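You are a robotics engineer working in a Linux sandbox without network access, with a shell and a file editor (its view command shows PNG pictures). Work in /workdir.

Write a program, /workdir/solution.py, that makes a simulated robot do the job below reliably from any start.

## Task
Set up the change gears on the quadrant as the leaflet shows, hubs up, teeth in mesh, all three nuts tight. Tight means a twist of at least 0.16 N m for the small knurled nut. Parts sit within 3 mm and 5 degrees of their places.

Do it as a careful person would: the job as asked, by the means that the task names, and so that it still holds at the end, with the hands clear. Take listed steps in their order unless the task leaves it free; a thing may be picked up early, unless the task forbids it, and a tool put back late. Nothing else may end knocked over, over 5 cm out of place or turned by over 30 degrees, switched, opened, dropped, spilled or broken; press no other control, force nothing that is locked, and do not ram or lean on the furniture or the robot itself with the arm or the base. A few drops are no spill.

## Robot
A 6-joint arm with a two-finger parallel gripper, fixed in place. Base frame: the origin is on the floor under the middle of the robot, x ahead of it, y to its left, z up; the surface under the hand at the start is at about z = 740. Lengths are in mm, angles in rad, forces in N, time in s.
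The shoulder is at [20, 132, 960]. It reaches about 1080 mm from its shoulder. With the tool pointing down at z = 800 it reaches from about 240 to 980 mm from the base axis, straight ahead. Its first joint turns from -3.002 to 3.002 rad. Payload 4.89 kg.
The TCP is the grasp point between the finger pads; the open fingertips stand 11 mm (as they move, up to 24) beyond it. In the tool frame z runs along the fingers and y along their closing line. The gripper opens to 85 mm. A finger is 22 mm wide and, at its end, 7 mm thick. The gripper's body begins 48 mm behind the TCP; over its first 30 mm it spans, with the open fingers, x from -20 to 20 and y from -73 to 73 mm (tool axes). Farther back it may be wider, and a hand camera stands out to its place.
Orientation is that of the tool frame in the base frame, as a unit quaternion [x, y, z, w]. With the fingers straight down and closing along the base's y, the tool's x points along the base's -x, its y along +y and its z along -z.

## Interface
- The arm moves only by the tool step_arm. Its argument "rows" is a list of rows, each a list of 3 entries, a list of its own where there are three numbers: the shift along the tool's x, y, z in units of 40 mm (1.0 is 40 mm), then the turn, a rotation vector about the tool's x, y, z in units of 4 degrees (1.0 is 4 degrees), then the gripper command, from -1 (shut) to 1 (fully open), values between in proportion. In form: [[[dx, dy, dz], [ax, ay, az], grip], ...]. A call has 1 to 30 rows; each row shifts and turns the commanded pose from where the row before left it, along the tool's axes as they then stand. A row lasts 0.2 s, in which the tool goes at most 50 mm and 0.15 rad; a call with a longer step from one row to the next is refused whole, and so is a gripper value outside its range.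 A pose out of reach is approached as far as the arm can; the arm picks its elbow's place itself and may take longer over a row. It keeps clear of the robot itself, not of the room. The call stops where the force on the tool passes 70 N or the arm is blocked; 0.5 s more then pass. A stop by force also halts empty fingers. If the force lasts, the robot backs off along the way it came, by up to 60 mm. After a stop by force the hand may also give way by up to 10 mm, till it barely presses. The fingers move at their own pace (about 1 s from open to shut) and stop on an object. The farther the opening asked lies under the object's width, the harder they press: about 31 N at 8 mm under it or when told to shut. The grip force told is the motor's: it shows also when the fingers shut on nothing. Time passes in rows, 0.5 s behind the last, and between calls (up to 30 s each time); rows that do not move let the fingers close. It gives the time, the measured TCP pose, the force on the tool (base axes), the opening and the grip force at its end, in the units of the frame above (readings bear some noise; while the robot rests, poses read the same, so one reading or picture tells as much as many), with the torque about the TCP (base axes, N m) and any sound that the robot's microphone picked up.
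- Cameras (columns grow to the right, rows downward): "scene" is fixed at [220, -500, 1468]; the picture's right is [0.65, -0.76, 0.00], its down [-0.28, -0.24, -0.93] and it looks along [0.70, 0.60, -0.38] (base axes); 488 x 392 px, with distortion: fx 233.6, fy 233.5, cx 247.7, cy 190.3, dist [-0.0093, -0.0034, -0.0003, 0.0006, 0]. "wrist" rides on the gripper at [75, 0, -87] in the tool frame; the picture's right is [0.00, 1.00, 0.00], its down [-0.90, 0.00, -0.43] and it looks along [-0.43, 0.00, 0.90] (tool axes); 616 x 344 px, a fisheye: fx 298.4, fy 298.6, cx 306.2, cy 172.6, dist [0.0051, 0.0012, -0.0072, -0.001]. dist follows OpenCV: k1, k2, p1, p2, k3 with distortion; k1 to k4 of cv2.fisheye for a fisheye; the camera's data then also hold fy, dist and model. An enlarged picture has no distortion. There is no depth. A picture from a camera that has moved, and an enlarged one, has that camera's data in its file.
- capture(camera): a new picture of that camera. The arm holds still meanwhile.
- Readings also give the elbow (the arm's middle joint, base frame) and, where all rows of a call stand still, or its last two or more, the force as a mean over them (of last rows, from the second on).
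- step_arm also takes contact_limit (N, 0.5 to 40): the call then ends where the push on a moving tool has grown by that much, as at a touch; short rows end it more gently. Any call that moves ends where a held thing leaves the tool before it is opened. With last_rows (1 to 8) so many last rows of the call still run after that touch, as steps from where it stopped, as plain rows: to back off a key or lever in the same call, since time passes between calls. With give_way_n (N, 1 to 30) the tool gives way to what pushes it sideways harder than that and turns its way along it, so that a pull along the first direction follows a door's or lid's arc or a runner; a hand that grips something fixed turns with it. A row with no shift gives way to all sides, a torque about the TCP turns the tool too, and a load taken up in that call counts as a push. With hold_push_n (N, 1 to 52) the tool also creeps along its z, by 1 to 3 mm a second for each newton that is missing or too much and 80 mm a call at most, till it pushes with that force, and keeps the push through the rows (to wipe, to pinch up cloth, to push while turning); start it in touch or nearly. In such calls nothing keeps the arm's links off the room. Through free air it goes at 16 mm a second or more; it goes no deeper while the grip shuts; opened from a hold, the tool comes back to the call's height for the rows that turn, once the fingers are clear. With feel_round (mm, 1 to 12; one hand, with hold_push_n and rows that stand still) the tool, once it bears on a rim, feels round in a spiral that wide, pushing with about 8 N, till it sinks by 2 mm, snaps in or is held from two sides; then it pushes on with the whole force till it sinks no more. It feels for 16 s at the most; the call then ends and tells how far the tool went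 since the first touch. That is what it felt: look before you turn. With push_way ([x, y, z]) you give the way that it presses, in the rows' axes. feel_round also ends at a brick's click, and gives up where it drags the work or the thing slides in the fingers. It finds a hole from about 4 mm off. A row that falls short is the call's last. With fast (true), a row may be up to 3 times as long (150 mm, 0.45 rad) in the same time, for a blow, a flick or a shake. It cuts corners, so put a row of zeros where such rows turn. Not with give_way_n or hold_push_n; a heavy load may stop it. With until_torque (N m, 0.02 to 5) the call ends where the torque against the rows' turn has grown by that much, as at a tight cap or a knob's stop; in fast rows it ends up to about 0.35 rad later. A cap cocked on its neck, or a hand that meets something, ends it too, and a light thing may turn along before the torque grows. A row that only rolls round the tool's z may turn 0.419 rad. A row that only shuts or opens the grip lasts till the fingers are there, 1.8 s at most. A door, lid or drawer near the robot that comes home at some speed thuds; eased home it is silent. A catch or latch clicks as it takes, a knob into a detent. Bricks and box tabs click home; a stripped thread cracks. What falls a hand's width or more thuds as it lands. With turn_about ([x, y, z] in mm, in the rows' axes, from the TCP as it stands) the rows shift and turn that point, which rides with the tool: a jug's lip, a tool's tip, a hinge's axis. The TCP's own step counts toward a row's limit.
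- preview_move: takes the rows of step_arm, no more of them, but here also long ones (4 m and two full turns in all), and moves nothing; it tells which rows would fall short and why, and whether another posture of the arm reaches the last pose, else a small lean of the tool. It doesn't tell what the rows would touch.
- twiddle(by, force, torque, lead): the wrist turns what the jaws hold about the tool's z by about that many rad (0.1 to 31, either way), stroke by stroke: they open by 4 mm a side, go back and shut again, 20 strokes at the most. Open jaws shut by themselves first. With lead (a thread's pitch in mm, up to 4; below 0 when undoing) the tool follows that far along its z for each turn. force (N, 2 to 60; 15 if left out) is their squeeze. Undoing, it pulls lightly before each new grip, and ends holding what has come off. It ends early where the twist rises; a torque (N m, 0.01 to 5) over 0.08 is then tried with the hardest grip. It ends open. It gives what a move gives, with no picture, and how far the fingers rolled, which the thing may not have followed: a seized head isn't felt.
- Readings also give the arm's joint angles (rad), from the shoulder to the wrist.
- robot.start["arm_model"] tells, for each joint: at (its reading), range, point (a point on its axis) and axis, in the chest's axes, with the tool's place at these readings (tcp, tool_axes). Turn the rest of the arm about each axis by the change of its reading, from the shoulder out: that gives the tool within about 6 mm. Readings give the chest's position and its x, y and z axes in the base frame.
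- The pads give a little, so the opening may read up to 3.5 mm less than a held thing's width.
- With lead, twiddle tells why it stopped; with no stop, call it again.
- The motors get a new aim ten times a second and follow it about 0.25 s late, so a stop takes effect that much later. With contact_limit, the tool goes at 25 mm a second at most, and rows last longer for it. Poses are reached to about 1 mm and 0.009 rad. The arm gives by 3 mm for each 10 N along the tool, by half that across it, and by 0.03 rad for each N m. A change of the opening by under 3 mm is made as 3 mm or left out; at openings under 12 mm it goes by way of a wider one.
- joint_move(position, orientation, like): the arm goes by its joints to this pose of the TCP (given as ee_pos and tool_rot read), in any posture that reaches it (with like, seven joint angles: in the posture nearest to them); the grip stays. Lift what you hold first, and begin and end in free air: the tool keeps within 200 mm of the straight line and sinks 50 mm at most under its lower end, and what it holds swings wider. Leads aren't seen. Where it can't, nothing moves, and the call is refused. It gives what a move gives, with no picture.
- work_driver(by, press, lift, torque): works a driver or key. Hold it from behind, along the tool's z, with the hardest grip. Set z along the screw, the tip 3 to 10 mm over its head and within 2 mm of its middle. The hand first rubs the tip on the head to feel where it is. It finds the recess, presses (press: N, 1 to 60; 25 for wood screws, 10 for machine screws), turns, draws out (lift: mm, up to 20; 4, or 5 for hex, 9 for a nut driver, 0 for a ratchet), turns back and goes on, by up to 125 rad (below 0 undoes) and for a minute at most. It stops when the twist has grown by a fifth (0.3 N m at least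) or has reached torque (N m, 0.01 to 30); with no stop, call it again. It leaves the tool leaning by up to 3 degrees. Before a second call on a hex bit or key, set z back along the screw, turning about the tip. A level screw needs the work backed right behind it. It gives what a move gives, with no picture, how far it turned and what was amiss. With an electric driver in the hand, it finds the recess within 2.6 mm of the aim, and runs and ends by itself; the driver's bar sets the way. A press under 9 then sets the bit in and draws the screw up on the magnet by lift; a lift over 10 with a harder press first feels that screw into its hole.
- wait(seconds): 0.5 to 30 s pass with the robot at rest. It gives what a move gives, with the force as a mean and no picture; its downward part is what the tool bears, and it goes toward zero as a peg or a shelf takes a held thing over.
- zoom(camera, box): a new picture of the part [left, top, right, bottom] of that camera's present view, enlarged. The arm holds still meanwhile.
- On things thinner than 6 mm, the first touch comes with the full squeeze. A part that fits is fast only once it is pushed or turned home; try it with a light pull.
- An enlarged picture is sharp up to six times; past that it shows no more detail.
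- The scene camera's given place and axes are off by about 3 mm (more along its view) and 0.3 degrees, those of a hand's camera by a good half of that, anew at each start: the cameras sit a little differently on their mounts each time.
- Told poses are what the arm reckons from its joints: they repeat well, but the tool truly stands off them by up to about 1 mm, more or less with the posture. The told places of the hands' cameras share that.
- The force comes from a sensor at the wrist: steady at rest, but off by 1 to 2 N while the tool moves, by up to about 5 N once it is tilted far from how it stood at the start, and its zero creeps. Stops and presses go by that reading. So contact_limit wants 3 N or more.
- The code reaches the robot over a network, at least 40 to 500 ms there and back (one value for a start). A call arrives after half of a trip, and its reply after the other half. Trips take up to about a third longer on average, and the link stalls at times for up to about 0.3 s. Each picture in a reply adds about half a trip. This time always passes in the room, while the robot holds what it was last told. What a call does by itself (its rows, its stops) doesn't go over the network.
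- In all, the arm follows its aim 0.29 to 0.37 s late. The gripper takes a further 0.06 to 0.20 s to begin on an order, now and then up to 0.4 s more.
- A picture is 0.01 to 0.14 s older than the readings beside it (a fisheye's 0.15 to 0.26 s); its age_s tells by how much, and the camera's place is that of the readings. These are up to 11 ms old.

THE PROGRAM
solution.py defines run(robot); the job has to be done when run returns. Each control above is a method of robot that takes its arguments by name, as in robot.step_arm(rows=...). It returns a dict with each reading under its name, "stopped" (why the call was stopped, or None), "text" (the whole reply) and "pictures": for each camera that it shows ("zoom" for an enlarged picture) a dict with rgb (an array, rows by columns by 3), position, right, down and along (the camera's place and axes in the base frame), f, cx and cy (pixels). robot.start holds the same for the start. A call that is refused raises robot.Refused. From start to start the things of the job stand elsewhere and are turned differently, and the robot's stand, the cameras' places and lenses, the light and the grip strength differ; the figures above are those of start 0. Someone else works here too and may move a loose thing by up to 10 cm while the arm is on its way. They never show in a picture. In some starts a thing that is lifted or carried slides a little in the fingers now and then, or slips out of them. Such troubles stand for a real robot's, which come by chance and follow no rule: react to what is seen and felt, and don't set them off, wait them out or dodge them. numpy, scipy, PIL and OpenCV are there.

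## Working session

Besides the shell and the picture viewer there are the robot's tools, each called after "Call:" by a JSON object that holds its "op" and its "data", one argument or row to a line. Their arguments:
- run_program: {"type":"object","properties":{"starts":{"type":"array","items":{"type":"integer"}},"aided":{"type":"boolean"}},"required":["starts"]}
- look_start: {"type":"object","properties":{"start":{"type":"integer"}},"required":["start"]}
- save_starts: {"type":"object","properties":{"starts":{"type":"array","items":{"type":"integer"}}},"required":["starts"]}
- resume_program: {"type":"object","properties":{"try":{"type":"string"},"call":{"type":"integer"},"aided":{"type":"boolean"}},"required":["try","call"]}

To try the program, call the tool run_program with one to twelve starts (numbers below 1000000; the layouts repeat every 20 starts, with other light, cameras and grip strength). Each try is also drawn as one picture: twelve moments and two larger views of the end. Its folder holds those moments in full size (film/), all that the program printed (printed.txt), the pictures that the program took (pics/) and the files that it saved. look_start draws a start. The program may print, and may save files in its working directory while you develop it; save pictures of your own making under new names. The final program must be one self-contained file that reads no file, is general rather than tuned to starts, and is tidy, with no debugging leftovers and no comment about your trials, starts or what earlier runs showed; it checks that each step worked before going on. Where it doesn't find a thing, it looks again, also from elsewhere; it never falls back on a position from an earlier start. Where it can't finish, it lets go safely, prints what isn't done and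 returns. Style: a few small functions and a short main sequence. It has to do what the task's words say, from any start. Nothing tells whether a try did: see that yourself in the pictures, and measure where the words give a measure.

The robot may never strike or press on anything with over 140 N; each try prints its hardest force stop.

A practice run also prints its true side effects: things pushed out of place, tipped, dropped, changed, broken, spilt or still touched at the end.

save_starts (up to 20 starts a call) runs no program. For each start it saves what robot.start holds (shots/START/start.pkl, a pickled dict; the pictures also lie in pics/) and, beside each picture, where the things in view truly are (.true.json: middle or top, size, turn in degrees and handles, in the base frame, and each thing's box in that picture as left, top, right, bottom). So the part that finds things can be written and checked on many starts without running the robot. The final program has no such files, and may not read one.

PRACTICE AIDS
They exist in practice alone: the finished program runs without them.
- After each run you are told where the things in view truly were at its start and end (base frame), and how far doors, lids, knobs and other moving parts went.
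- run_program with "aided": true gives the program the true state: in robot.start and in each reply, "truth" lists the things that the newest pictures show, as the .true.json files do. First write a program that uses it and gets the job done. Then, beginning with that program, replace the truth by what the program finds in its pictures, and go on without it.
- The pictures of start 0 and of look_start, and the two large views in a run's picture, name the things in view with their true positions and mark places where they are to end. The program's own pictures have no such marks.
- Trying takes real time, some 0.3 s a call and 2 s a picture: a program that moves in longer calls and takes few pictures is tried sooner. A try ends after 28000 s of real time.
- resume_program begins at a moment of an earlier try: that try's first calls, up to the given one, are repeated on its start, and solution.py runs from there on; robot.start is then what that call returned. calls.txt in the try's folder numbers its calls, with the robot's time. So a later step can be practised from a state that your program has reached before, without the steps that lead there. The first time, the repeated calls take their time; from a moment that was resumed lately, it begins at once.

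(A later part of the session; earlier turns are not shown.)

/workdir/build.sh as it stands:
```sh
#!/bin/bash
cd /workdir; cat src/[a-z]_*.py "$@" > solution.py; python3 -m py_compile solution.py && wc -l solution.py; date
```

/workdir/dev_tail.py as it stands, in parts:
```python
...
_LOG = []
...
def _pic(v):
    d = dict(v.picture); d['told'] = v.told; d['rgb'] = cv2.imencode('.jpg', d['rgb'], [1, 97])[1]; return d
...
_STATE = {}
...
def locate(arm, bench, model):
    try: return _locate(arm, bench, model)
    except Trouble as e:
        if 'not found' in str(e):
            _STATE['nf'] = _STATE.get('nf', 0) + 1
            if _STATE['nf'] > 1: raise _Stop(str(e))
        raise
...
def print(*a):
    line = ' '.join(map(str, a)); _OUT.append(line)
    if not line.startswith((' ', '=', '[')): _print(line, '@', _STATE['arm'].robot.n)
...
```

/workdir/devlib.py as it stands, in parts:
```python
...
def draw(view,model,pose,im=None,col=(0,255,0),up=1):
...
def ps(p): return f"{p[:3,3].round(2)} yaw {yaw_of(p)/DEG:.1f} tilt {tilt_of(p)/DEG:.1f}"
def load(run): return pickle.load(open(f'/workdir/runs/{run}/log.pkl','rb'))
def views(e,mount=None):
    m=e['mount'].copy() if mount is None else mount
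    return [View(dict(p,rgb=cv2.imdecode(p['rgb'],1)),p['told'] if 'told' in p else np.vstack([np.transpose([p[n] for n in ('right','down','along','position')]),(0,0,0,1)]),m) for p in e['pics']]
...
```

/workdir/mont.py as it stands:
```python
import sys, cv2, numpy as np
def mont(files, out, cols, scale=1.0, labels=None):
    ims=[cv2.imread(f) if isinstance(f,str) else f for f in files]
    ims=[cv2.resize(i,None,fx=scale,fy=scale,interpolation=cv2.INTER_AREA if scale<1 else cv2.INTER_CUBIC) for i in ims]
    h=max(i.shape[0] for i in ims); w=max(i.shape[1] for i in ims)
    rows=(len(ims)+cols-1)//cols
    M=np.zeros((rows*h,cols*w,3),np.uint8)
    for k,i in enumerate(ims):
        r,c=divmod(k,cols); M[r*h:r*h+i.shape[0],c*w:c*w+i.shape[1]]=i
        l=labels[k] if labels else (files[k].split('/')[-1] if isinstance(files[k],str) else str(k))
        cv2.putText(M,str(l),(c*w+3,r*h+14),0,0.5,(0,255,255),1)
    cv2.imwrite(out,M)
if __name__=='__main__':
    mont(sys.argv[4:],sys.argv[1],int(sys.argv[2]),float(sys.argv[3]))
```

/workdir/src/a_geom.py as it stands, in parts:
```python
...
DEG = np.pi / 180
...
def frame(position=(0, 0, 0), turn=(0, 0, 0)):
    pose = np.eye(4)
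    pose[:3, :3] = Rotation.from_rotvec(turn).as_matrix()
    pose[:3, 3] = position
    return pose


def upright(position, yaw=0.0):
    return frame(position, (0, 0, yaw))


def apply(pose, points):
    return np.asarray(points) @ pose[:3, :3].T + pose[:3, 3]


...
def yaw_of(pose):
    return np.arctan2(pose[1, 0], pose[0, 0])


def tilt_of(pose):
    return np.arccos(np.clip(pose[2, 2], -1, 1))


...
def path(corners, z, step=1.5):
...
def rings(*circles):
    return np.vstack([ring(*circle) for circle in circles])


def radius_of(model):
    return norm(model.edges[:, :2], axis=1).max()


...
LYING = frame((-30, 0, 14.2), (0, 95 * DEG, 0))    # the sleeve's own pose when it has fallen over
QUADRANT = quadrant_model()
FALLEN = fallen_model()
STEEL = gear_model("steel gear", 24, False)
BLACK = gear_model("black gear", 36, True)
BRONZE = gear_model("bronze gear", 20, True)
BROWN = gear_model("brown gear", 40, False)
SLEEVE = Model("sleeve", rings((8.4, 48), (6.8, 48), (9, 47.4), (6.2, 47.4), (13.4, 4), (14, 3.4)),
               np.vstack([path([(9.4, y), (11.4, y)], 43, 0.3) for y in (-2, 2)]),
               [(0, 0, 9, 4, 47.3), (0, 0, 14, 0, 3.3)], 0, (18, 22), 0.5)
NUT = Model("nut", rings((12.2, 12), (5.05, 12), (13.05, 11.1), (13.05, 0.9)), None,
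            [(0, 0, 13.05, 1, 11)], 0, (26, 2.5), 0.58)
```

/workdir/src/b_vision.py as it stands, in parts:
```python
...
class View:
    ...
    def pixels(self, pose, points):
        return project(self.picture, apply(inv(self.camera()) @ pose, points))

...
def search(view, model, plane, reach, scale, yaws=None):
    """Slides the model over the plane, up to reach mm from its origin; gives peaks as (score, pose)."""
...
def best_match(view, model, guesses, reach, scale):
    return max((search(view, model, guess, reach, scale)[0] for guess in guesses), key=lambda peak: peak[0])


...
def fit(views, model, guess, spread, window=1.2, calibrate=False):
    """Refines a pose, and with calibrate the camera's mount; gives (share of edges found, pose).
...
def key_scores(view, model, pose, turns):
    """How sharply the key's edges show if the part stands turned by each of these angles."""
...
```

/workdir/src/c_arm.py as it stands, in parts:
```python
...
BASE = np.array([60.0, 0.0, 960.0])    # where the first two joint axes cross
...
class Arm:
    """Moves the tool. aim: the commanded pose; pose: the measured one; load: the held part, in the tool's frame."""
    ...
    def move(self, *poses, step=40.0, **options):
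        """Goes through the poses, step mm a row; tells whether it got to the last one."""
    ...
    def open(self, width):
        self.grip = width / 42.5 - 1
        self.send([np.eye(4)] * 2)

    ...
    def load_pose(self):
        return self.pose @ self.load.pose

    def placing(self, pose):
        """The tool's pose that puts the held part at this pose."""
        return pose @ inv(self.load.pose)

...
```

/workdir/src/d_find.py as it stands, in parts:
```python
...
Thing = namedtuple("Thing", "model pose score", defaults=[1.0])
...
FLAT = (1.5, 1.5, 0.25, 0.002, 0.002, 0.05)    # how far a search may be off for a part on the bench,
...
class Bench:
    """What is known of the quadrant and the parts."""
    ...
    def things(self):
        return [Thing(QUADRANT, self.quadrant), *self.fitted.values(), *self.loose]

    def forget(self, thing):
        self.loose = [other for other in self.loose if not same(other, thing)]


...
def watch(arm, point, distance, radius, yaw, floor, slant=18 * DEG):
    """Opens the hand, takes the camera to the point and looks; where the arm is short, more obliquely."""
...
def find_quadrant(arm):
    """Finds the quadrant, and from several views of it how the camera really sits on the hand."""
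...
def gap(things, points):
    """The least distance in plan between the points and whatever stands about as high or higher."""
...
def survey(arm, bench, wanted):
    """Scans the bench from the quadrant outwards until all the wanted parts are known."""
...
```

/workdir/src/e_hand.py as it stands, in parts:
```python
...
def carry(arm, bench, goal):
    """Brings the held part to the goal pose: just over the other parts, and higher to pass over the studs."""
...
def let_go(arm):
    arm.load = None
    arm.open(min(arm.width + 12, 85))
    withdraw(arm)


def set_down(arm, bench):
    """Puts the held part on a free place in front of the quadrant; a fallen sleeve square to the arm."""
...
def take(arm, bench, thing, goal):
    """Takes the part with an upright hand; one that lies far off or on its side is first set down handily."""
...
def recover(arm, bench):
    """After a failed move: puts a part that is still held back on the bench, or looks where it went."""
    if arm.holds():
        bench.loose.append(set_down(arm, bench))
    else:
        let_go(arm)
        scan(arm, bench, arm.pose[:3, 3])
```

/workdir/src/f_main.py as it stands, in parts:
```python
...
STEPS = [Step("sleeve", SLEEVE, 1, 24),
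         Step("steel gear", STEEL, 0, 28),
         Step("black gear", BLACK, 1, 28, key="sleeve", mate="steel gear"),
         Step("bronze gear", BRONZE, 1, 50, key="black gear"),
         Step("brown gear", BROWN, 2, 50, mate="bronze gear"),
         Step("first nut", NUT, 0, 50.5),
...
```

View /workdir/runs/018_start61/film.png

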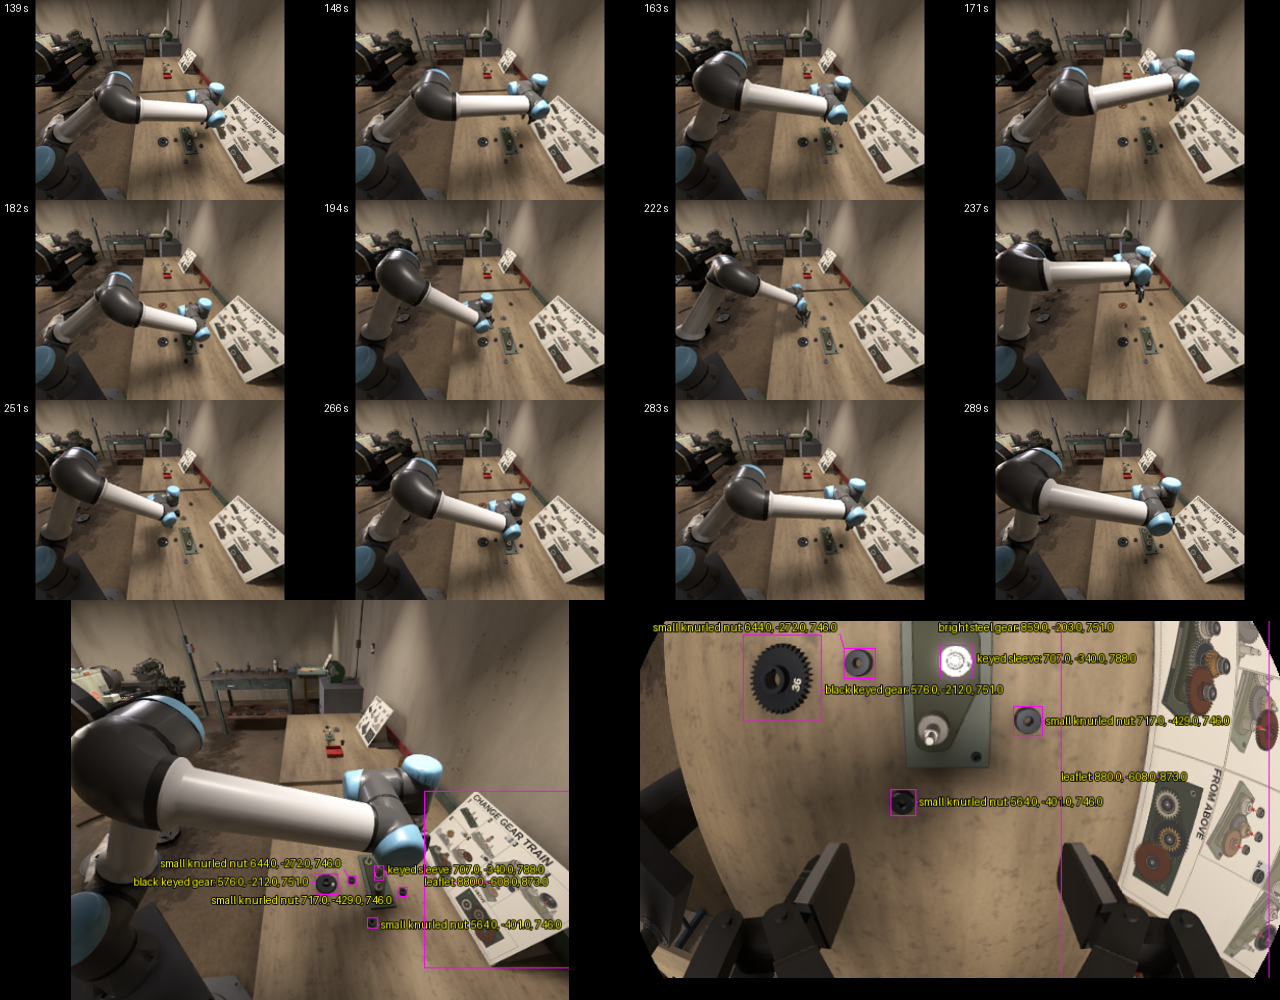

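```bash
cd /workdir; cat > dev_drop2.py <<'E'


def _save(arm, bench):
    _pk.dump((bench.__dict__ | dict(loose=[(t.model.name, t.pose, t.score) for t in bench.loose], ghosts=[], kinds=None, fitted={k: (t.model.name, t.pose) for k, t in bench.fitted.items()}), arm.mount, arm.eye, {k: v for k, v in arm.lens.items()}, arm.aim, arm.grip), open(f'state_{arm.robot.n}.pkl', 'wb'))
def _run(robot):
    arm = Arm(robot); rng = np.random.default_rng(int(arm.lens['rgb'].sum()))
    bench = Bench(find_quadrant(arm)); survey(arm, bench, [step.model for step in STEPS])
    used = []
    gears = [STEEL, BLACK, BRONZE, BROWN]
    for model in [SLEEVE] + [gears[k] for k in rng.permutation(4)[:3]]:
        try:
            take(arm, bench, locate(arm, bench, model), None)
        except Trouble as e:
            print('skip', model.name, e); recover(arm, bench); continue
        now = arm.load_pose()
        free = [t for t in bench.loose if norm(t.pose[:2, 3] - BASE[:2]) < 850 and all(norm((t.pose[:3, 3] - u)[:2]) > 60 for u in used) and gap(bench.things()[:1], t.pose[:3, 3]) > 70]
        if not free: bench.loose.append(set_down(arm, bench)); continue
        target = free[rng.integers(len(free))]; used.append(target.pose[:3, 3])
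        a = rng.uniform(0, 7); off = rng.uniform(0, 0.8) * (radius_of(target.model) + radius_of(model))
        p = target.pose[:3, 3] + (off * np.cos(a), off * np.sin(a), 35)
        d = (now[:3, 3] - p) * (1, 1, 0); d /= norm(d)
        carry(arm, bench, upright(p + 35 * d, yaw_of(now)))
        b = arm.placing(upright(p - 25 * d, yaw_of(now)))
        arm.grip = (arm.width + 14) / 42.5 - 1; arm.move(b, step=20)
        name = model.name.split()[0]
        let_go(arm); point = arm.pose[:3, 3].copy(); point[2] = bench.z + 25
        _save(arm, bench); n = arm.robot.n
        vs = [watch(arm, point, 330, 150, bench.front, bench.clear_z, 0), watch(arm, point, 260, 130, bench.front + 70 * DEG, bench.clear_z, 25 * DEG)]
        tr = [t for t in _STATE['truth'] if name in t['name']]
        _LOG.append(dict(kind='drop', model=model.name, pics=[_pic(v) for v in vs], mount=arm.mount.copy(), truth=_STATE['truth'], point=point, n=n, q=bench.quadrant))
        print('drop', model.name, 'on', target.model.name, 'state', n, [(t['centre'][2], t['tilt']) for t in tr])
        bench.forget(target) if target.model is NUT else None
    watch(arm, (300, 0, 740) + np.zeros(3), 300, 100, 0, 1100)
E
./build.sh dev_tail.py dev_drop2.py
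```

```text
1001 solution.py
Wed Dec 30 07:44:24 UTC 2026
```

Call:
{"op": "run_program", "data": {
  "starts": [112,113,114,115,116,117],
  "aided": true
}}

```text
start 112: the program ran to its end; ended at 238 s after 104 calls; force stops 0; side effects: none; picture: runs/019_start112/film.png
truly, at the start (base frame, mm): keyed sleeve middle [503.0, -274.0, 764.0], turned 137.0 degrees; bright steel gear middle [647.0, -4.0, 751.0], turned 149.0 degrees; black keyed gear middle [778.0, -339.0, 751.0], turned 25.0 degrees; bronze keyed gear middle [722.0, -211.0, 751.0], turned -128.0 degrees; brown fibre gear middle [550.0, -193.0, 751.0], turned 57.0 degrees; small knurled nut middle [707.0, -486.0, 746.0], turned 80.0 degrees; small knurled nut middle [356.0, -563.0, 746.0], turned -71.0 degrees; small knurled nut middle [447.0, -426.0, 746.0], turned -103.0 degrees
truly, at the end (base frame, mm): keyed sleeve middle [525.0, -348.0, 753.0], turned 120.0 degrees; bright steel gear middle [683.0, 45.0, 751.0], turned 149.0 degrees; black keyed gear middle [778.0, -339.0, 751.0], turned 25.0 degrees; bronze keyed gear middle [696.0, -6.0, 751.0], turned -126.0 degrees; brown fibre gear middle [700.0, -463.0, 760.0], turned 58.0 degrees; small knurled nut middle [356.0, -563.0, 746.0], turned -71.0 degrees; small knurled nut middle [447.0, -426.0, 746.0], turned -103.0 degrees
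drop sleeve on brown gear state 51 [(756.0, 109)] @ 55
skip steel gear it has been moved @ 62
drop brown gear on nut state 82 [(760.0, 13)] @ 86
drop bronze gear on steel gear state 100 [(751.0, 0)] @ 104
FAILED Trouble('a place is too far away to look at') @ 104
cpu 35 @ 104

start 113: the program ran to its end; ended at 209 s after 102 calls; force stops 0; side effects: none; picture: runs/019_start113/film.png
truly, at the start (base frame, mm): keyed sleeve middle [802.0, -383.0, 764.0], turned -153.0 degrees; bright steel gear middle [796.0, -81.0, 751.0], turned 142.0 degrees; black keyed gear middle [535.0, -370.0, 751.0], turned -96.0 degrees; bronze keyed gear middle [890.0, -99.0, 751.0], turned 115.0 degrees; brown fibre gear middle [924.0, -288.0, 751.0], turned -162.0 degrees; small knurled nut middle [616.0, -502.0, 746.0], turned 64.0 degrees; small knurled nut middle [656.0, -249.0, 746.0], turned 15.0 degrees; small knurled nut middle [811.0, -459.0, 746.0], turned 20.0 degrees
truly, at the end (base frame, mm): keyed sleeve middle [874.0, -70.0, 761.0], turned -178.0 degrees; bright steel gear middle [796.0, -81.0, 751.0], turned 142.0 degrees; black keyed gear middle [797.0, -113.0, 766.0], turned -97.0 degrees; bronze keyed gear middle [890.0, -99.0, 751.0], turned 115.0 degrees; brown fibre gear middle [885.0, -263.0, 751.0], turned -167.0 degrees; small knurled nut middle [616.0, -502.0, 746.0], turned 64.0 degrees; small knurled nut middle [656.0, -249.0, 746.0], turned 15.0 degrees; small knurled nut middle [811.0, -459.0, 746.0], turned 20.0 degrees; leaflet middle [909.0, -570.0, 873.0], turned -138.0 degrees
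drop sleeve on bronze gear state 50 [(761.0, 126)] @ 54
skip bronze gear the fingers met something @ 62
drop black gear on steel gear state 82 [(766.0, 25)] @ 86
skip brown gear the arm was stopped on its way @ 97
FAILED Trouble('a place is too far away to look at') @ 102
cpu 40 @ 102

start 114: the program ran to its end; ended at 247 s after 108 calls; force stops 0; side effects: none; picture: runs/019_start114/film.png
truly, at the start (base frame, mm): keyed sleeve middle [747.0, 73.0, 764.0], turned 45.0 degrees; bright steel gear middle [647.0, 487.0, 751.0], turned -66.0 degrees; black keyed gear middle [754.0, 185.0, 751.0], turned -13.0 degrees; bronze keyed gear middle [502.0, 316.0, 751.0], turned -163.0 degrees; brown fibre gear middle [595.0, 330.0, 751.0], turned 86.0 degrees; small knurled nut middle [491.0, 144.0, 746.0], turned -179.0 degrees; small knurled nut middle [517.0, 98.0, 746.0], turned 75.0 degrees; small knurled nut middle [824.0, -151.0, 746.0], turned 135.0 degrees
truly, at the end (base frame, mm): keyed sleeve middle [563.0, 77.0, 764.0], turned 48.0 degrees; bright steel gear middle [634.0, 424.0, 751.0], turned -70.0 degrees; black keyed gear middle [548.0, 280.0, 751.0], turned -20.0 degrees; bronze keyed gear middle [500.0, 316.0, 751.0], turned -167.0 degrees; brown fibre gear middle [823.0, 131.0, 751.0], turned 73.0 degrees; small knurled nut middle [491.0, 144.0, 746.0], turned -179.0 degrees; small knurled nut middle [517.0, 98.0, 746.0], turned 75.0 degrees; small knurled nut middle [824.0, -151.0, 746.0], turned 135.0 degrees
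drop sleeve on nut state 54 [(764.0, 0)] @ 58
drop black gear on bronze gear state 73 [(758.0, 10)] @ 77
drop brown gear on nut state 92 [(751.0, 0)] @ 96
skip steel gear it has been moved @ 103
FAILED Trouble('a place is too far away to look at') @ 108
cpu 36 @ 108

start 115: the program ran to its end; ended at 230 s after 102 calls; force stops 0; side effects: none; picture: runs/019_start115/film.png
truly, at the start (base frame, mm): keyed sleeve middle [653.0, -506.0, 764.0], turned -64.0 degrees; bright steel gear middle [923.0, -264.0, 751.0], turned 94.0 degrees; black keyed gear middle [829.0, -385.0, 751.0], turned -16.0 degrees; bronze keyed gear middle [603.0, -235.0, 751.0], turned 179.0 degrees; brown fibre gear middle [839.0, -7.0, 751.0], turned 3.0 degrees; small knurled nut middle [790.0, -466.0, 746.0], turned 139.0 degrees; small knurled nut middle [543.0, -407.0, 746.0], turned -48.0 degrees; small knurled nut middle [529.0, -346.0, 746.0], turned 33.0 degrees
truly, at the end (base frame, mm): keyed sleeve middle [531.0, -277.0, 752.0], turned 14.0 degrees; bright steel gear middle [923.0, -264.0, 751.0], turned 94.0 degrees; black keyed gear middle [511.0, -342.0, 761.0], turned -14.0 degrees; bronze keyed gear middle [601.0, -233.0, 751.0], turned 179.0 degrees; brown fibre gear middle [926.0, 4.0, 751.0], turned 2.0 degrees; small knurled nut middle [790.0, -466.0, 746.0], turned 139.0 degrees; small knurled nut middle [543.0, -407.0, 746.0], turned -48.0 degrees
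drop sleeve on bronze gear state 51 [(752.0, 96)] @ 55
drop black gear on nut state 70 [(761.0, 16)] @ 74
skip brown gear the grip missed it @ 83
FAILED Trouble('a place is too far away to look at') @ 102
cpu 38 @ 102

start 116: the program ran to its end; ended at 145 s after 67 calls; force stops 0; side effects: none; picture: runs/019_start116/film.png
truly, at the start (base frame, mm): keyed sleeve middle [814.0, -212.0, 764.0], turned -92.0 degrees; bright steel gear middle [782.0, -461.0, 751.0], turned 50.0 degrees; black keyed gear middle [556.0, -511.0, 751.0], turned 91.0 degrees; bronze keyed gear middle [936.0, -150.0, 751.0], turned -47.0 degrees; brown fibre gear middle [879.0, -274.0, 751.0], turned -46.0 degrees; small knurled nut middle [677.0, -244.0, 746.0], turned 111.0 degrees; small knurled nut middle [667.0, -627.0, 746.0], turned 148.0 degrees; small knurled nut middle [608.0, -235.0, 746.0], turned -172.0 degrees
truly, at the end (base frame, mm): keyed sleeve middle [522.0, -456.0, 753.0], turned -112.0 degrees; bright steel gear middle [782.0, -461.0, 751.0], turned 50.0 degrees; black keyed gear middle [556.0, -511.0, 751.0], turned 91.0 degrees; bronze keyed gear middle [931.0, -154.0, 751.0], turned -46.0 degrees; brown fibre gear middle [879.0, -274.0, 751.0], turned -46.0 degrees; small knurled nut middle [677.0, -244.0, 746.0], turned 111.0 degrees; small knurled nut middle [608.0, -235.0, 746.0], turned -172.0 degrees; leaflet middle [942.0, -539.0, 873.0], turned -140.0 degrees
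drop sleeve on black gear state 53 [(753.0, 94)] @ 57
FAILED Trouble('the arm was stopped on its way') @ 67
cpu 34 @ 67

start 117: the program ran to its end; ended at 172 s after 70 calls; force stops 0; side effects: none; picture: runs/019_start117/film.png
truly, at the start (base frame, mm): keyed sleeve middle [640.0, 393.0, 764.0], turned 12.0 degrees; bright steel gear middle [757.0, 364.0, 751.0], turned 151.0 degrees; black keyed gear middle [629.0, 39.0, 751.0], turned 43.0 degrees; bronze keyed gear middle [468.0, 563.0, 751.0], turned -152.0 degrees; brown fibre gear middle [465.0, 402.0, 751.0], turned 141.0 degrees; small knurled nut middle [773.0, 257.0, 746.0], turned -167.0 degrees; small knurled nut middle [638.0, -161.0, 746.0], turned 153.0 degrees; small knurled nut middle [764.0, 189.0, 746.0], turned 47.0 degrees
truly, at the end (base frame, mm): keyed sleeve middle [752.0, 218.0, 764.0], turned 15.0 degrees; bright steel gear middle [757.0, 364.0, 751.0], turned 151.0 degrees; black keyed gear middle [629.0, 39.0, 751.0], turned 43.0 degrees; bronze keyed gear middle [468.0, 563.0, 751.0], turned -152.0 degrees; brown fibre gear middle [570.0, 381.0, 751.0], turned 145.0 degrees; small knurled nut middle [773.0, 257.0, 746.0], turned -167.0 degrees; small knurled nut middle [638.0, -161.0, 746.0], turned 153.0 degrees; small knurled nut middle [764.0, 189.0, 746.0], turned 47.0 degrees; leaflet middle [945.0, 250.0, 873.0], turned -91.0 degrees
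drop sleeve on nut state 56 [(764.0, 0)] @ 60
FAILED Trouble('the arm was stopped on its way') @ 70
cpu 41 @ 70
```

```bash
cd /workdir; grep -h "left the tool" runs/019*/out.txt | cut -c1-150; cat > t7.py <<'E'
from devlib import *
import glob
ims=[];lab=[];D=[]
for run in sorted(glob.glob('runs/016*')+glob.glob('runs/019*')):
    for e in load(run[5:]):
        if e['kind']!='drop': continue
        name=e['model'].split()[0]
        tr=[t for t in e['truth'] if name in t['name'] and t['tilt']>3]
        if not tr: continue
        e['t']=tr[0]; e['run']=run[5:]; D.append(e)
        v=views(e)[0]; c=v.pixels(np.eye(4),np.array([tr[0]['centre']]))[0].astype(int)
        im=cv2.copyMakeBorder(draw(v,None,None),200,200,200,200,0)[c[1]+70:c[1]+330,c[0]+70:c[0]+330]
        ims.append(im); lab.append(f"{len(D)-1} {run[-3:]} {name} t{tr[0]['tilt']} d{norm(np.array(tr[0]['centre'][:2])-e['point'][:2]):.0f}")
pickle.dump(D,open('drops.pkl','wb'))
mont(ims,'v/a.png',5,1.0,lab)
E
python3 t7.py
```

```text
 [97] t202.6 step_arm {} p[849.8, -243.0, 874.2] F[0.2, -0.3, -0.2] M[0.04, 0.04, 0.0] w0.0 g21.1 heard: thud | stopped in row 8: the held thing left 
 [67] t144.8 step_arm {} p[893.3, -162.8, 811.1] F[0.3, 0.1, 0.1] M[-0.02, 0.05, 0.0] w0.0 g31.9 stopped in row 5: the held thing left the tool; the c
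 [70] t172.4 step_arm {} p[604.6, 391.9, 810.7] F[-0.4, 0.2, 0.1] M[-0.05, -0.06, 0.0] w0.0 g14.4 stopped in row 10: the held thing left the tool; theTraceback (most recent call last):
  File "/workdir/t7.py", line 15, in <module>
    mont(ims,'v/a.png',5,1.0,lab)
    ~~~~^^^^^^^^^^^^^^^^^^^^^^^^^
  File "/workdir/mont.py", line 4, in mont
    ims=[cv2.resize(i,None,fx=scale,fy=scale,interpolation=cv2.INTER_AREA if scale<1 else cv2.INTER_CUBIC) for i in ims]
         ~~~~~~~~~~^^^^^^^^^^^^^^^^^^^^^^^^^^^^^^^^^^^^^^^^^^^^^^^^^^^^^^^^^^^^^^^^^^^^^^^^^^^^^^^^^^^^^^^
cv2.error: OpenCV(4.12.0) /io/opencv/modules/imgproc/src/resize.cpp:4208: error: (-215:Assertion failed) !ssize.empty() in function 'resize'
```

View /workdir/v/a.png

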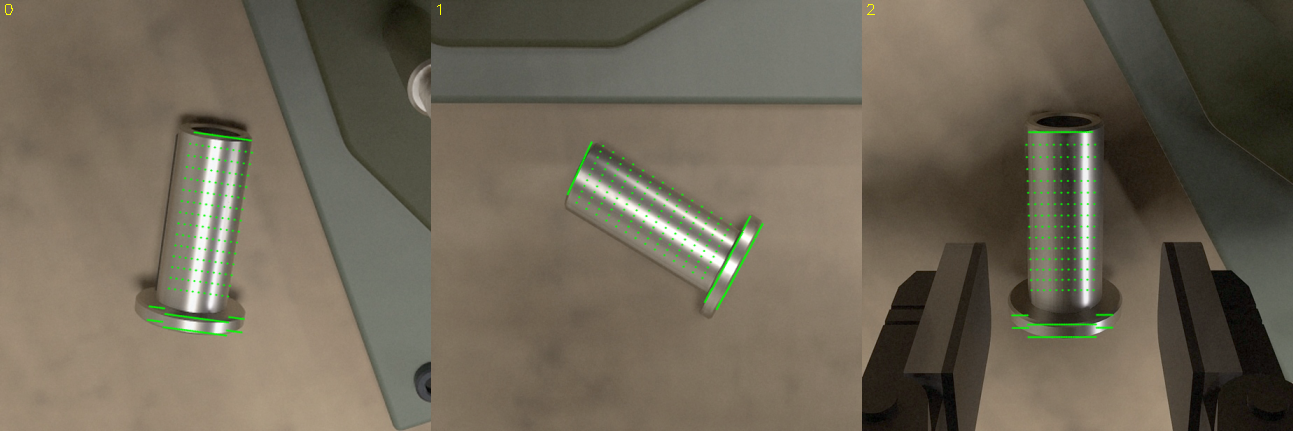

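```bash
cd /workdir; sed -i 's/\.astype(int)$/.clip(0,600).astype(int)/' t7.py; python3 t7.py; sed -n '/\[95\]/,/\[98\]/p' runs/019_start113/out.txt | cut -c1-150
```

```text
 [95] t198.3 step_arm {} p[922.4, -285.5, 775.8] F[0.3, -0.4, 0.7] M[0.07, 0.04, 0.0] w30.0 g39.0 
 [96] t200.6 step_arm {} p[900.3, -273.1, 809.5] F[0.1, -0.2, -0.8] M[0.03, 0.02, 0.0] w30.0 g38.4 
 [97] t202.6 step_arm {} p[849.8, -243.0, 874.2] F[0.2, -0.3, -0.2] M[0.04, 0.04, 0.0] w0.0 g21.1 heard: thud | stopped in row 8: the held thing left 
skip brown gear the arm was stopped on its way
 [100] t206.7 joint_move {} p[849.2, -243.8, 923.9] F[-0.1, -0.1, -0.6] M[0.01, 0.0, 0.0] w12.0 g0.1 
Traceback (most recent call last):
  File "solution.py", line 966, in run
    try: _run(_Spy(robot)); print('DONE')
         ~~~~^^^^^^^^^^^^^
  File "solution.py", line 1001, in _run
    watch(arm, (300, 0, 740) + np.zeros(3), 300, 100, 0, 1100)
    ~~~~~^^^^^^^^^^^^^^^^^^^^^^^^^^^^^^^^^^^^^^^^^^^^^^^^^^^^^
  File "solution.py", line 461, in watch
    raise Trouble("a place is too far away to look at")
<run_path>.Trouble: a place is too far away to look at

FAILED Trouble('a place is too far away to look at')
cpu 40
```

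View /workdir/v/a.png

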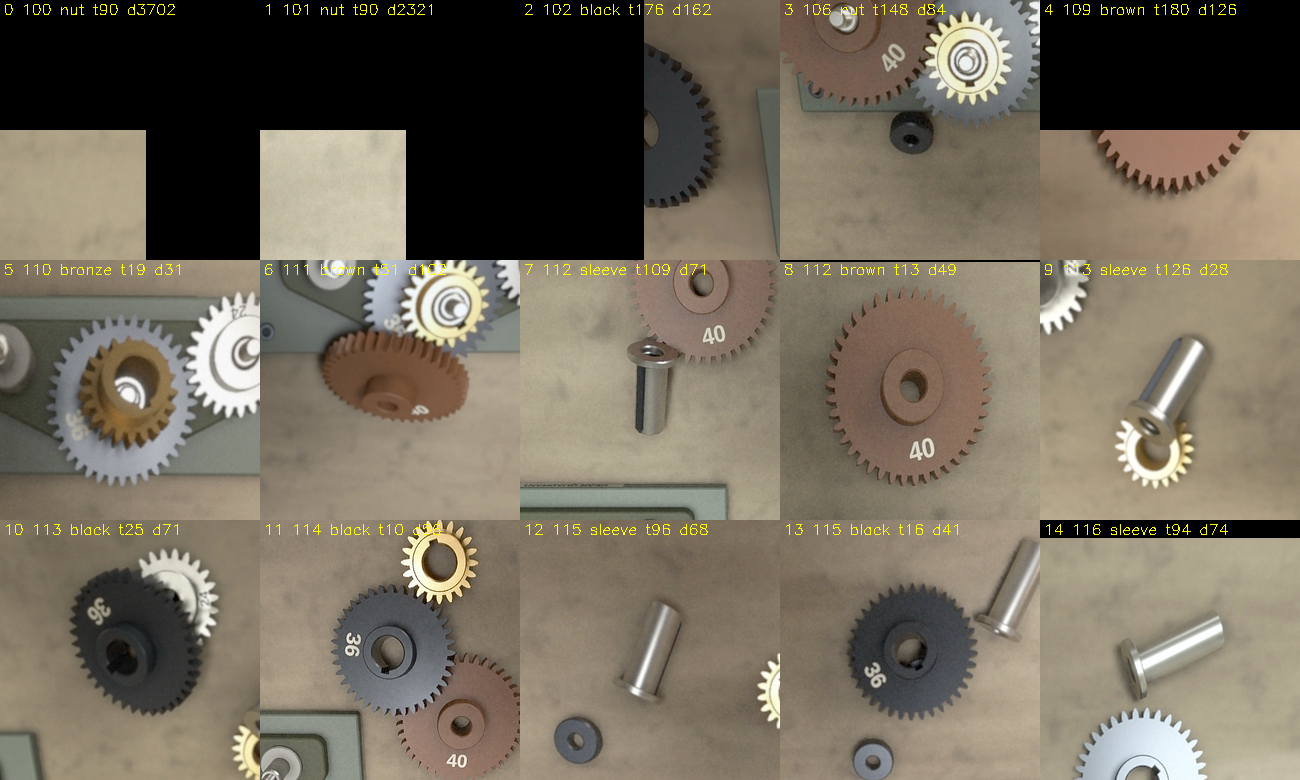

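```bash
cd /workdir; cat > t8.py <<'E'
from devlib import *
D=pickle.load(open('drops.pkl','rb'))
TILTS=[np.array([np.cos(a),np.sin(a),0])*ring_*11*DEG for ring_ in range(4) for a in np.linspace(0,2*np.pi,max(1,6*ring_),False)]
out={}
for k in map(int,sys.argv[1:]):
    e=D[k]; m=model(e['model']); m=FALLEN if m is SLEEVE else m
    v=views(e)[0]; p=e['point'].copy(); p[2]=740; t=time.process_time()
    planes=[frame(p,tl)@frame((0,0,h)) for tl in (TILTS if m is not FALLEN else TILTS[:1]) for h in np.arange(-100*norm(tl),56+100*norm(tl),14)]
    peaks=sorted((pk for pl in planes for pk in search(v,m,pl,100,1.5) if -5<pk[1][2,3]-740<75),key=lambda a:-a[0])
    dist=[]
    for s,q in peaks:
        if all(norm((q-r)[:2,3])>25 for _,r in dist): dist.append((s,q))
        if len(dist)==4: break
    print(k,m.name,'least',round(m.least,2),'true',e['t']['centre'],e['t']['tilt'],len(planes),f"t{time.process_time()-t:.0f}")
    for s,q in dist: print(f"     {s:.2f}",apply(q,(0,0,11 if m.order else 6)).round(),round(tilt_of(q)/DEG))
    pickle.dump(dist,open(f'v/dist{k}.pkl','wb'))
E
(python3 t8.py 3 5 7 8 9 > v/o1.txt &  python3 t8.py 10 11 12 13 14 > v/o2.txt; wait); cat v/o1.txt v/o2.txt
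```

```text
3 nut least 0.58 true [686.0, 172.0, 751.0] 148 400 t28
     0.80 [686. 173. 759.] 33
     0.78 [645. 208. 746.] 0
     0.74 [620. 264. 816.] 11
     0.52 [622. 156. 820.] 22
5 bronze gear least 0.42 true [671.0, -372.0, 819.0] 19 400 t60
     0.55 [ 671. -372.  820.] 22
     0.48 [ 700. -329.  809.] 33
     0.35 [ 605. -404.  745.] 33
     0.35 [ 626. -398.  810.] 33
7 sleeve least 0.55 true [567.0, -254.0, 756.0] 109 4 t6
     0.47 [ 569. -263.  751.] 0
     0.45 [ 618. -279.  779.] 0
     0.38 [ 608. -253.  751.] 0
     0.36 [ 596. -229.  751.] 0
8 brown gear least 0.28 true [700.0, -463.0, 760.0] 13 400 t91
     0.55 [ 700. -463.  752.] 11
     0.17 [ 702. -597.  751.] 33
     0.15 [ 702. -569.  814.] 22
     0.14 [ 678. -621.  780.] 33
9 sleeve least 0.55 true [877.0, -70.0, 761.0] 126 4 t6
     0.61 [874. -70. 751.] 0
     0.42 [ 830. -159.  793.] 0
     0.39 [844. -68. 765.] 0
     0.28 [806. -85. 751.] 0
10 black gear least 0.29 true [797.0, -113.0, 766.0] 25 400 t87
     0.41 [ 795. -116.  747.] 22
     0.25 [881. -98. 762.] 33
     0.22 [ 895. -102.  748.] 33
     0.17 [786. -88. 766.] 11
11 black gear least 0.29 true [551.0, 288.0, 758.0] 10 400 t85
     0.67 [553. 288. 751.] 11
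     0.32 [505. 318. 746.] 11
     0.26 [585. 329. 787.] 11
     0.16 [600. 258. 749.] 11
12 sleeve least 0.55 true [531.0, -277.0, 752.0] 96 4 t6
     0.69 [ 533. -270.  751.] 0
     0.37 [ 608. -323.  751.] 0
     0.37 [ 676. -235.  793.] 0
     0.37 [ 569. -263.  765.] 0
13 black gear least 0.29 true [511.0, -342.0, 761.0] 16 400 t81
     0.58 [ 513. -343.  754.] 11
     0.26 [ 535. -399.  795.] 33
     0.23 [ 585. -243.  791.] 22
     0.21 [ 529. -383.  821.] 22
14 sleeve least 0.55 true [522.0, -456.0, 753.0] 94 4 t5
     0.61 [ 524. -456.  779.] 0
     0.43 [ 600. -438.  765.] 0
     0.41 [ 628. -429.  779.] 0
     0.35 [ 556. -473.  751.] 0
```

```bash
cd /workdir; cat > t9.py <<'E'
from devlib import *
D=pickle.load(open('drops.pkl','rb')); ims=[];lab=[]
for j in (0,1):
  for k in (7,9,12,14):
    e=D[k]; v=views(e)[j]; c=np.array(e['t']['centre']); 
    s,p=search(v,FALLEN,upright((*c[:2],740)),20,2)[0]
    s2,p2=best_match(v,FALLEN,[upright((*c[:2],740+h)) for h in (0,6,12)],20,3)
    print(k,j,round(s,2),ps(p),'|',round(s2,2),ps(p2),c)
    px=v.pixels(np.eye(4),c[None])[0].astype(int)
    im=cv2.copyMakeBorder(draw(v,FALLEN,p,up=2),400,400,400,400,0); ims.append(im[2*px[1]+240:2*px[1]+560,2*px[0]+240:2*px[0]+560]); lab.append(f'{k} {s:.2f}')
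mont(ims,'v/a.png',4,1.0,lab)
E
python3 t9.py
```

```text
7 0 0.45 [ 569.5 -262.5  740. ] yaw -60.0 tilt 0.0 | 0.45 [ 576. -261.  740.] yaw -50.0 tilt 0.0 [ 567. -254.  756.]
9 0 0.57 [873.5 -69.  740. ] yaw -80.0 tilt 0.0 | 0.56 [873.33 -60.   740.  ] yaw 100.0 tilt 0.0 [877. -70. 761.]
12 0 0.67 [ 532.5 -270.5  740. ] yaw 110.0 tilt 0.0 | 0.68 [ 532.67 -270.33  740.  ] yaw 110.0 tilt 0.0 [ 531. -277.  752.]
14 0 0.57 [ 524.  -448.5  740. ] yaw 70.0 tilt 0.0 | 0.59 [ 524.67 -450.    746.  ] yaw 70.0 tilt 0.0 [ 522. -456.  753.]
7 1 0.39 [ 567.5 -265.   740. ] yaw -70.0 tilt 0.0 | 0.39 [ 570.33 -262.33  740.  ] yaw -60.0 tilt 0.0 [ 567. -254.  756.]
9 1 0.48 [872. -56. 740.] yaw 110.0 tilt 0.0 | 0.48 [872. -56. 740.] yaw 110.0 tilt 0.0 [877. -70. 761.]
12 1 0.59 [ 528. -272.  740.] yaw 110.0 tilt 0.0 | 0.59 [ 527.33 -272.33  740.  ] yaw 110.0 tilt 0.0 [ 531. -277.  752.]
14 1 0.45 [ 519. -452.  740.] yaw -110.0 tilt 0.0 | 0.45 [ 522.   -449.67  746.  ] yaw 70.0 tilt 0.0 [ 522. -456.  753.]
```

View /workdir/v/a.png

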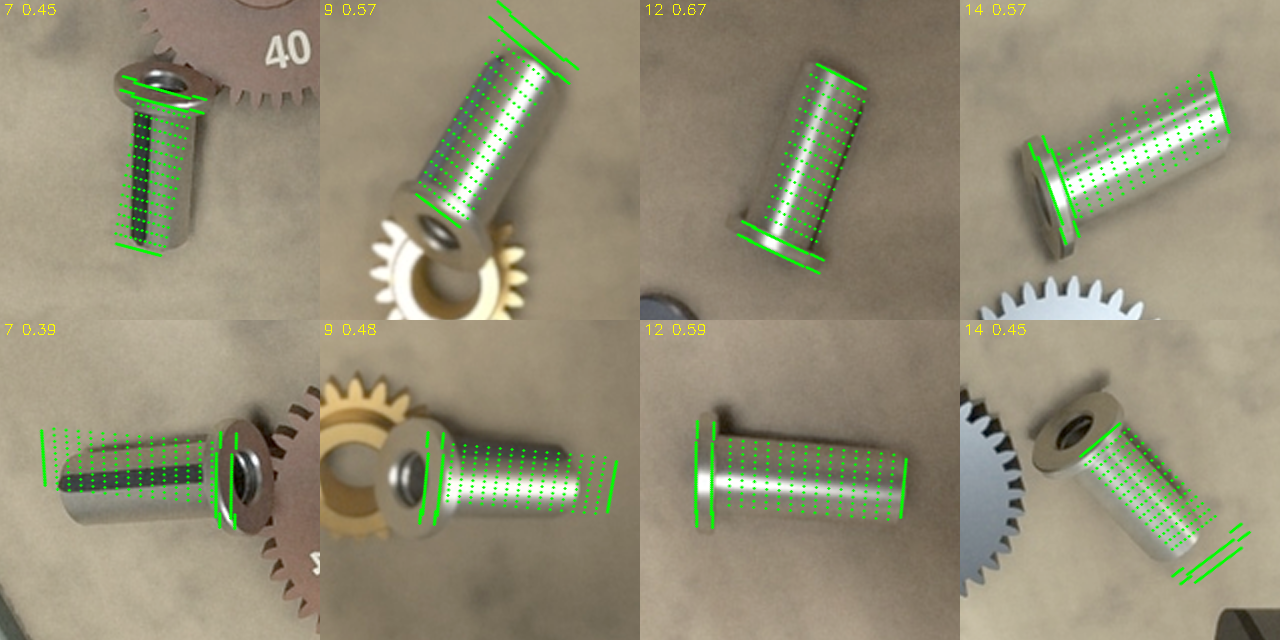

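```bash
cd /workdir; cat > t9.py <<'E'
from devlib import *
D=pickle.load(open('drops.pkl','rb'))
cases=[]
for k,yaw in ((7,-53),(9,103),(12,110),(14,69)):
    for j in (0,1): cases.append((f'{k}.{j}',views(D[k])[j],D[k]['t']['centre'],yaw))
for j in (0,1): cases.append((f'13.{j}',views(D[13])[j],(531,-277),110))
L=load('014_start61')
for k in (12,14): cases.append((f's{k}',views(L[k])[0],(773,-361),-164))
L=load('018_start61')
for j in (0,1): cases.append((f'i{j}',views(L[1])[j],(773,-361),-164))
cases.append(('p',views(L[2])[0],(773,-361),-164)); cases.append(('q',views(L[3])[0],(672,-158),-117))
def make(q=3,nstreak=11,sides=True,rimz=((9,47.7),(14,3.8),(14,0.2)),dens=1,extra=()):
    e=[rings(*rimz)]*dens
    if sides: e+=[path([(0,y,5),(0,y,47)],0) for y in (-9,9)]
    e+=[path([(-np.sqrt(81-y*y),y,6),(-np.sqrt(81-y*y),y,46)],0,3) for y in np.linspace(-7.5,7.5,nstreak)]
    e=np.vstack(e); e=e[e[:,0]<=0]
    e=np.c_[apply(LYING,e[:,:3]),e[:,3:]@LYING[:3,:3].T]; e[:,2]=q*np.round(e[:,2]/q)
    return FALLEN._replace(edges=e)
ms={'flat':FALLEN,'3d':make(),'3d dens2':make(dens=2),'3d q2':make(q=2,dens=2),'nosides':make(sides=False,dens=2),'few':make(nstreak=6)}
print(' '*9,' '.join(f'{c[0]:>9}' for c in cases))
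for n,m in ms.items():
    out=[];lat=[]
    for name,v,c,yaw in cases:
        pl=upright((*c[:2],740),yaw*DEG)
        a=search(v,m,pl,14,2,np.arange(-2,3)*7*DEG)[0]; b=search(v,m,pl,14,2,np.pi+np.arange(-2,3)*7*DEG)[0]
        out.append(f'{a[0]:.2f}/{b[0]:.2f}'); d=inv(pl)@a[1]; lat.append(f'{d[0,3]:3.0f}{d[1,3]:3.0f}{yaw_of(d)/DEG:3.0f}')
    print(f'{n:9}',' '.join(out)); print(' '*9,' '.join(lat))
E
python3 t9.py
```

```text
                7.0       7.1       9.0       9.1      12.0      12.1      14.0      14.1      13.0      13.1       s12       s14        i0        i1         p         q
flat      0.46/0.39 0.41/0.35 0.55/0.55 0.44/0.38 0.67/0.52 0.58/0.44 0.57/0.50 0.44/0.45 0.59/0.42 0.55/0.42 0.76/0.56 0.69/0.52 0.80/0.47 0.80/0.60 0.56/0.42 0.57/0.30
            8  4  0   9  2  0  11 -0 -7  13  9 14   6 -4 -0   6  4 -0   8  0 -0   5  5  7   6  2 -0   6 -1 -0   6 -0 -0   6 -0 -0   5  0 -0   5 -0 -0   5  0 -0   5  2  0
3d        0.48/0.41 0.41/0.36 0.50/0.52 0.45/0.41 0.54/0.49 0.51/0.46 0.52/0.52 0.47/0.46 0.56/0.51 0.54/0.49 0.64/0.56 0.58/0.51 0.66/0.57 0.69/0.62 0.48/0.42 0.51/0.42
            7 -0  0  12  0 -7   9  4  0  14  2  7   6 -6 -0   6  1 -0   7 -4 -0   8  4 -0   6  2 -0   6  0 -0   6  0 -0   6 -3 -0   6  0 -0   5  0 -0   6 -0 -0   6  2  0
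3d dens2  0.42/0.34 0.34/0.29 0.42/0.44 0.38/0.32 0.46/0.40 0.45/0.37 0.43/0.43 0.36/0.36 0.47/0.40 0.46/0.37 0.57/0.46 0.49/0.42 0.58/0.44 0.61/0.50 0.40/0.33 0.45/0.32
            7 -0  0  12  0 -7  11 -2 -7  14  2  7   6 -6 -0   6  1 -0   8 -0 -0   8  5  7   6  2 -0   6  6 -0   6  0 -0   6 -3 -0   6  0 -0   5  0 -0   6 -0 -0   6  2  0
3d q2     0.42/0.34 0.35/0.29 0.43/0.43 0.39/0.33 0.47/0.40 0.45/0.37 0.43/0.43 0.36/0.38 0.48/0.40 0.48/0.38 0.56/0.45 0.51/0.43 0.59/0.46 0.61/0.49 0.43/0.33 0.47/0.32
            7 -0  0   8 -3 -7  11 -2 -7  14  3  7   6 -6 -0   6  1 -0   7  0 -0   8  4 -0   6  2 -0   6  6 -0   6  0 -0   6 -3 -0   6  0 -0   5  0 -0   6  0 -0   6  2  0
nosides   0.36/0.30 0.31/0.25 0.41/0.42 0.35/0.29 0.46/0.38 0.43/0.35 0.41/0.40 0.35/0.34 0.41/0.34 0.41/0.33 0.54/0.42 0.47/0.39 0.54/0.36 0.57/0.43 0.38/0.31 0.39/0.25
            7 -0  0   8  3  0  10  1  0  14  2  7   6 -5 -0   6  3 -0   8 -0 -0   7  6  7   6  2 -0   6 -2 -0   6  0 -0   6 -1 -0   6  0 -0   5  0 -0   6  0 -0   6  4  0
few       0.47/0.38 0.39/0.34 0.46/0.48 0.42/0.36 0.49/0.43 0.49/0.42 0.48/0.49 0.40/0.41 0.55/0.47 0.53/0.43 0.64/0.52 0.54/0.48 0.64/0.51 0.66/0.56 0.43/0.37 0.51/0.39
            7 -0  0  12  0 -7  10 -4  0  14  4  7   6 -6 -0   6  1 -0   7 -4 -0   7  4 -0   6  2 -0   6  6 -0   6  0 -0   6 -3 -0   6  0 -0   5 -0 -0   6 -0 -0   6  2  0
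```

```bash
cd /workdir; python3 - <<'E'
s=open('t9.py').read()
s=s[:s.index('def make')]+'''
def make(ends=(24,),w=7,step=0.4,L=20):
    st=[path([(-L,y),(L,y)],16,3) for y in np.arange(-7.5,8,1.5)]
    en=[path([(x*sg,-w),(x*sg,w)],16 if x>22 else 20,step) for x in ends for sg in (-1,1)]
    key=np.vstack([path([(x,10.5*sg),(x,13.5*sg)],18,1) for x in np.arange(-26,-17,0.8) for sg in (-1,1)])
    return FALLEN._replace(edges=np.vstack(st+en),key=key,order=2)
ms={'ends':make(),'ends dense':make(step=0.25),'ends2':make(ends=(20.5,24),step=0.5),'L22':make(L=22)}
print(' '*9,' '.join(f'{c[0]:>9}' for c in cases))
for n,m in ms.items():
    out=[];lat=[];ky=[]
    for name,v,c,yaw in cases:
        pl=upright((*c[:2],740),yaw*DEG)
        a=search(v,m,pl,14,2)[0]; p=fit([v],m,a[1],FLAT,2)[1]
        if abs(yaw_of(inv(pl)@p))>np.pi/2: p=p@upright((0,0,0),np.pi)
        ks=key_scores(v,m,p,[0,np.pi])
        out.append(f'{a[0]:9.2f}'); d=inv(pl)@p; lat.append(f'{d[0,3]:3.0f}{d[1,3]:3.0f}{yaw_of(d)/DEG:3.0f}'); ky.append(f'{ks[0]:.2f}/{ks[1]:.2f}')
    print(f'{n:9}'[:9],' '.join(out)); print(' '*9,' '.join(lat)); print(' '*9,' '.join(ky))
    L=load('014_start61'); fs=[]
    for k in (2,3,4,5,6,7,19,20,21,22,23):
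        e=L[k]; q=upright((706.86,-339.47,740),-135*DEG)
        fs.append(max([s for s,p in search(views(e)[0],m,e['plane'],135,2) if gap([Thing(QUADRANT,q)],p[:3,3])>8] or [0]))
    print('   false',np.round(fs,2))
'''
open('t10.py','w').write(s)
E
python3 t10.py
```

```text
                7.0       7.1       9.0       9.1      12.0      12.1      14.0      14.1      13.0      13.1       s12       s14        i0        i1         p         q
ends           0.47      0.43      0.70      0.54      0.71      0.57      0.70      0.64      0.65      0.66      0.78      0.74      0.86      0.81      0.64      0.57
            5 -2  1  10  1 -7   4  3 -2  11  0 10   0 -4 -2  -1  4  0   2 -1 -2   9  2  2   0  2  1  -0 13  3  -0  1 -1   1 -4 -1  -1  1  0  -0 -3  0   1  1  1  -0  4 -1
          0.24/0.07 0.15/0.04 0.11/0.08 0.20/0.02 0.19/0.04 0.18/0.06 0.20/0.04 0.05/0.04 0.26/0.03 0.40/0.06 0.22/0.05 0.18/0.07 0.28/0.06 0.22/0.09 0.35/0.19 0.19/0.08
   false [0.   0.39 0.   0.35 0.25 0.29 0.14 0.45 0.27 0.28 0.36]
ends dens      0.47      0.42      0.68      0.51      0.70      0.55      0.72      0.63      0.64      0.68      0.76      0.74      0.87      0.79      0.63      0.58
            5 -2 -1  10  1 -7   4  3 -1  11  0 10   0 -4 -2  -0  3  2   2 -1 -2   9  2  2   0  2  1  -0 13  4  -0  1 -1   1 -4 -1  -1  1 -0  -0 -3  0   1  1 -1  -0  4 -1
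          0.25/0.06 0.14/0.04 0.11/0.08 0.20/0.02 0.19/0.04 0.21/0.06 0.20/0.04 0.05/0.05 0.26/0.03 0.41/0.05 0.22/0.05 0.18/0.07 0.28/0.07 0.22/0.09 0.30/0.21 0.18/0.07
   false [0.34 0.38 0.3  0.43 0.27 0.36 0.18 0.38 0.3  0.29 0.37]
ends2          0.48      0.40      0.68      0.51      0.52      0.43      0.51      0.54      0.46      0.52      0.62      0.59      0.65      0.64      0.46      0.42
            4 -1 -1   6  2 -7   5  3  0  11  0  9   0 -5 -1   4  5  0   3 -4  1   4  4  2   1 -5 -1  -0 13  2  -0  1 -1   1 -6 -1  -1  1  0  -0 -3  0   1  1  1  -0  4 -0
          0.26/0.07 0.23/0.03 0.16/0.08 0.21/0.02 0.12/0.05 0.15/0.06 0.12/0.03 0.15/0.07 0.13/0.07 0.35/0.06 0.22/0.05 0.15/0.12 0.28/0.06 0.22/0.09 0.34/0.19 0.19/0.08
   false [0.   0.32 0.   0.39 0.23 0.28 0.12 0.32 0.36 0.33 0.29]
L22            0.45      0.41      0.60      0.52      0.66      0.56      0.69      0.59      0.63      0.63      0.73      0.71      0.84      0.74      0.64      0.57
            4 -4 -0   2 -4 -0   4  1  1   1  6 -3   0 -4 -1  -1  4  0   2 -1 -2   4  4  2   0  2  1  -0 13  3  -0  1 -1   1 -2 -3  -1  1  1  -0 -3  0   1  1  0  -0  4 -0
          0.21/0.09 0.27/0.05 0.17/0.07 0.38/0.05 0.19/0.04 0.18/0.06 0.20/0.04 0.14/0.07 0.26/0.03 0.40/0.05 0.22/0.05 0.17/0.05 0.29/0.06 0.23/0.09 0.34/0.19 0.19/0.08
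   false [0.   0.39 0.   0.33 0.25 0.29 0.13 0.46 0.26 0.28 0.35]
```

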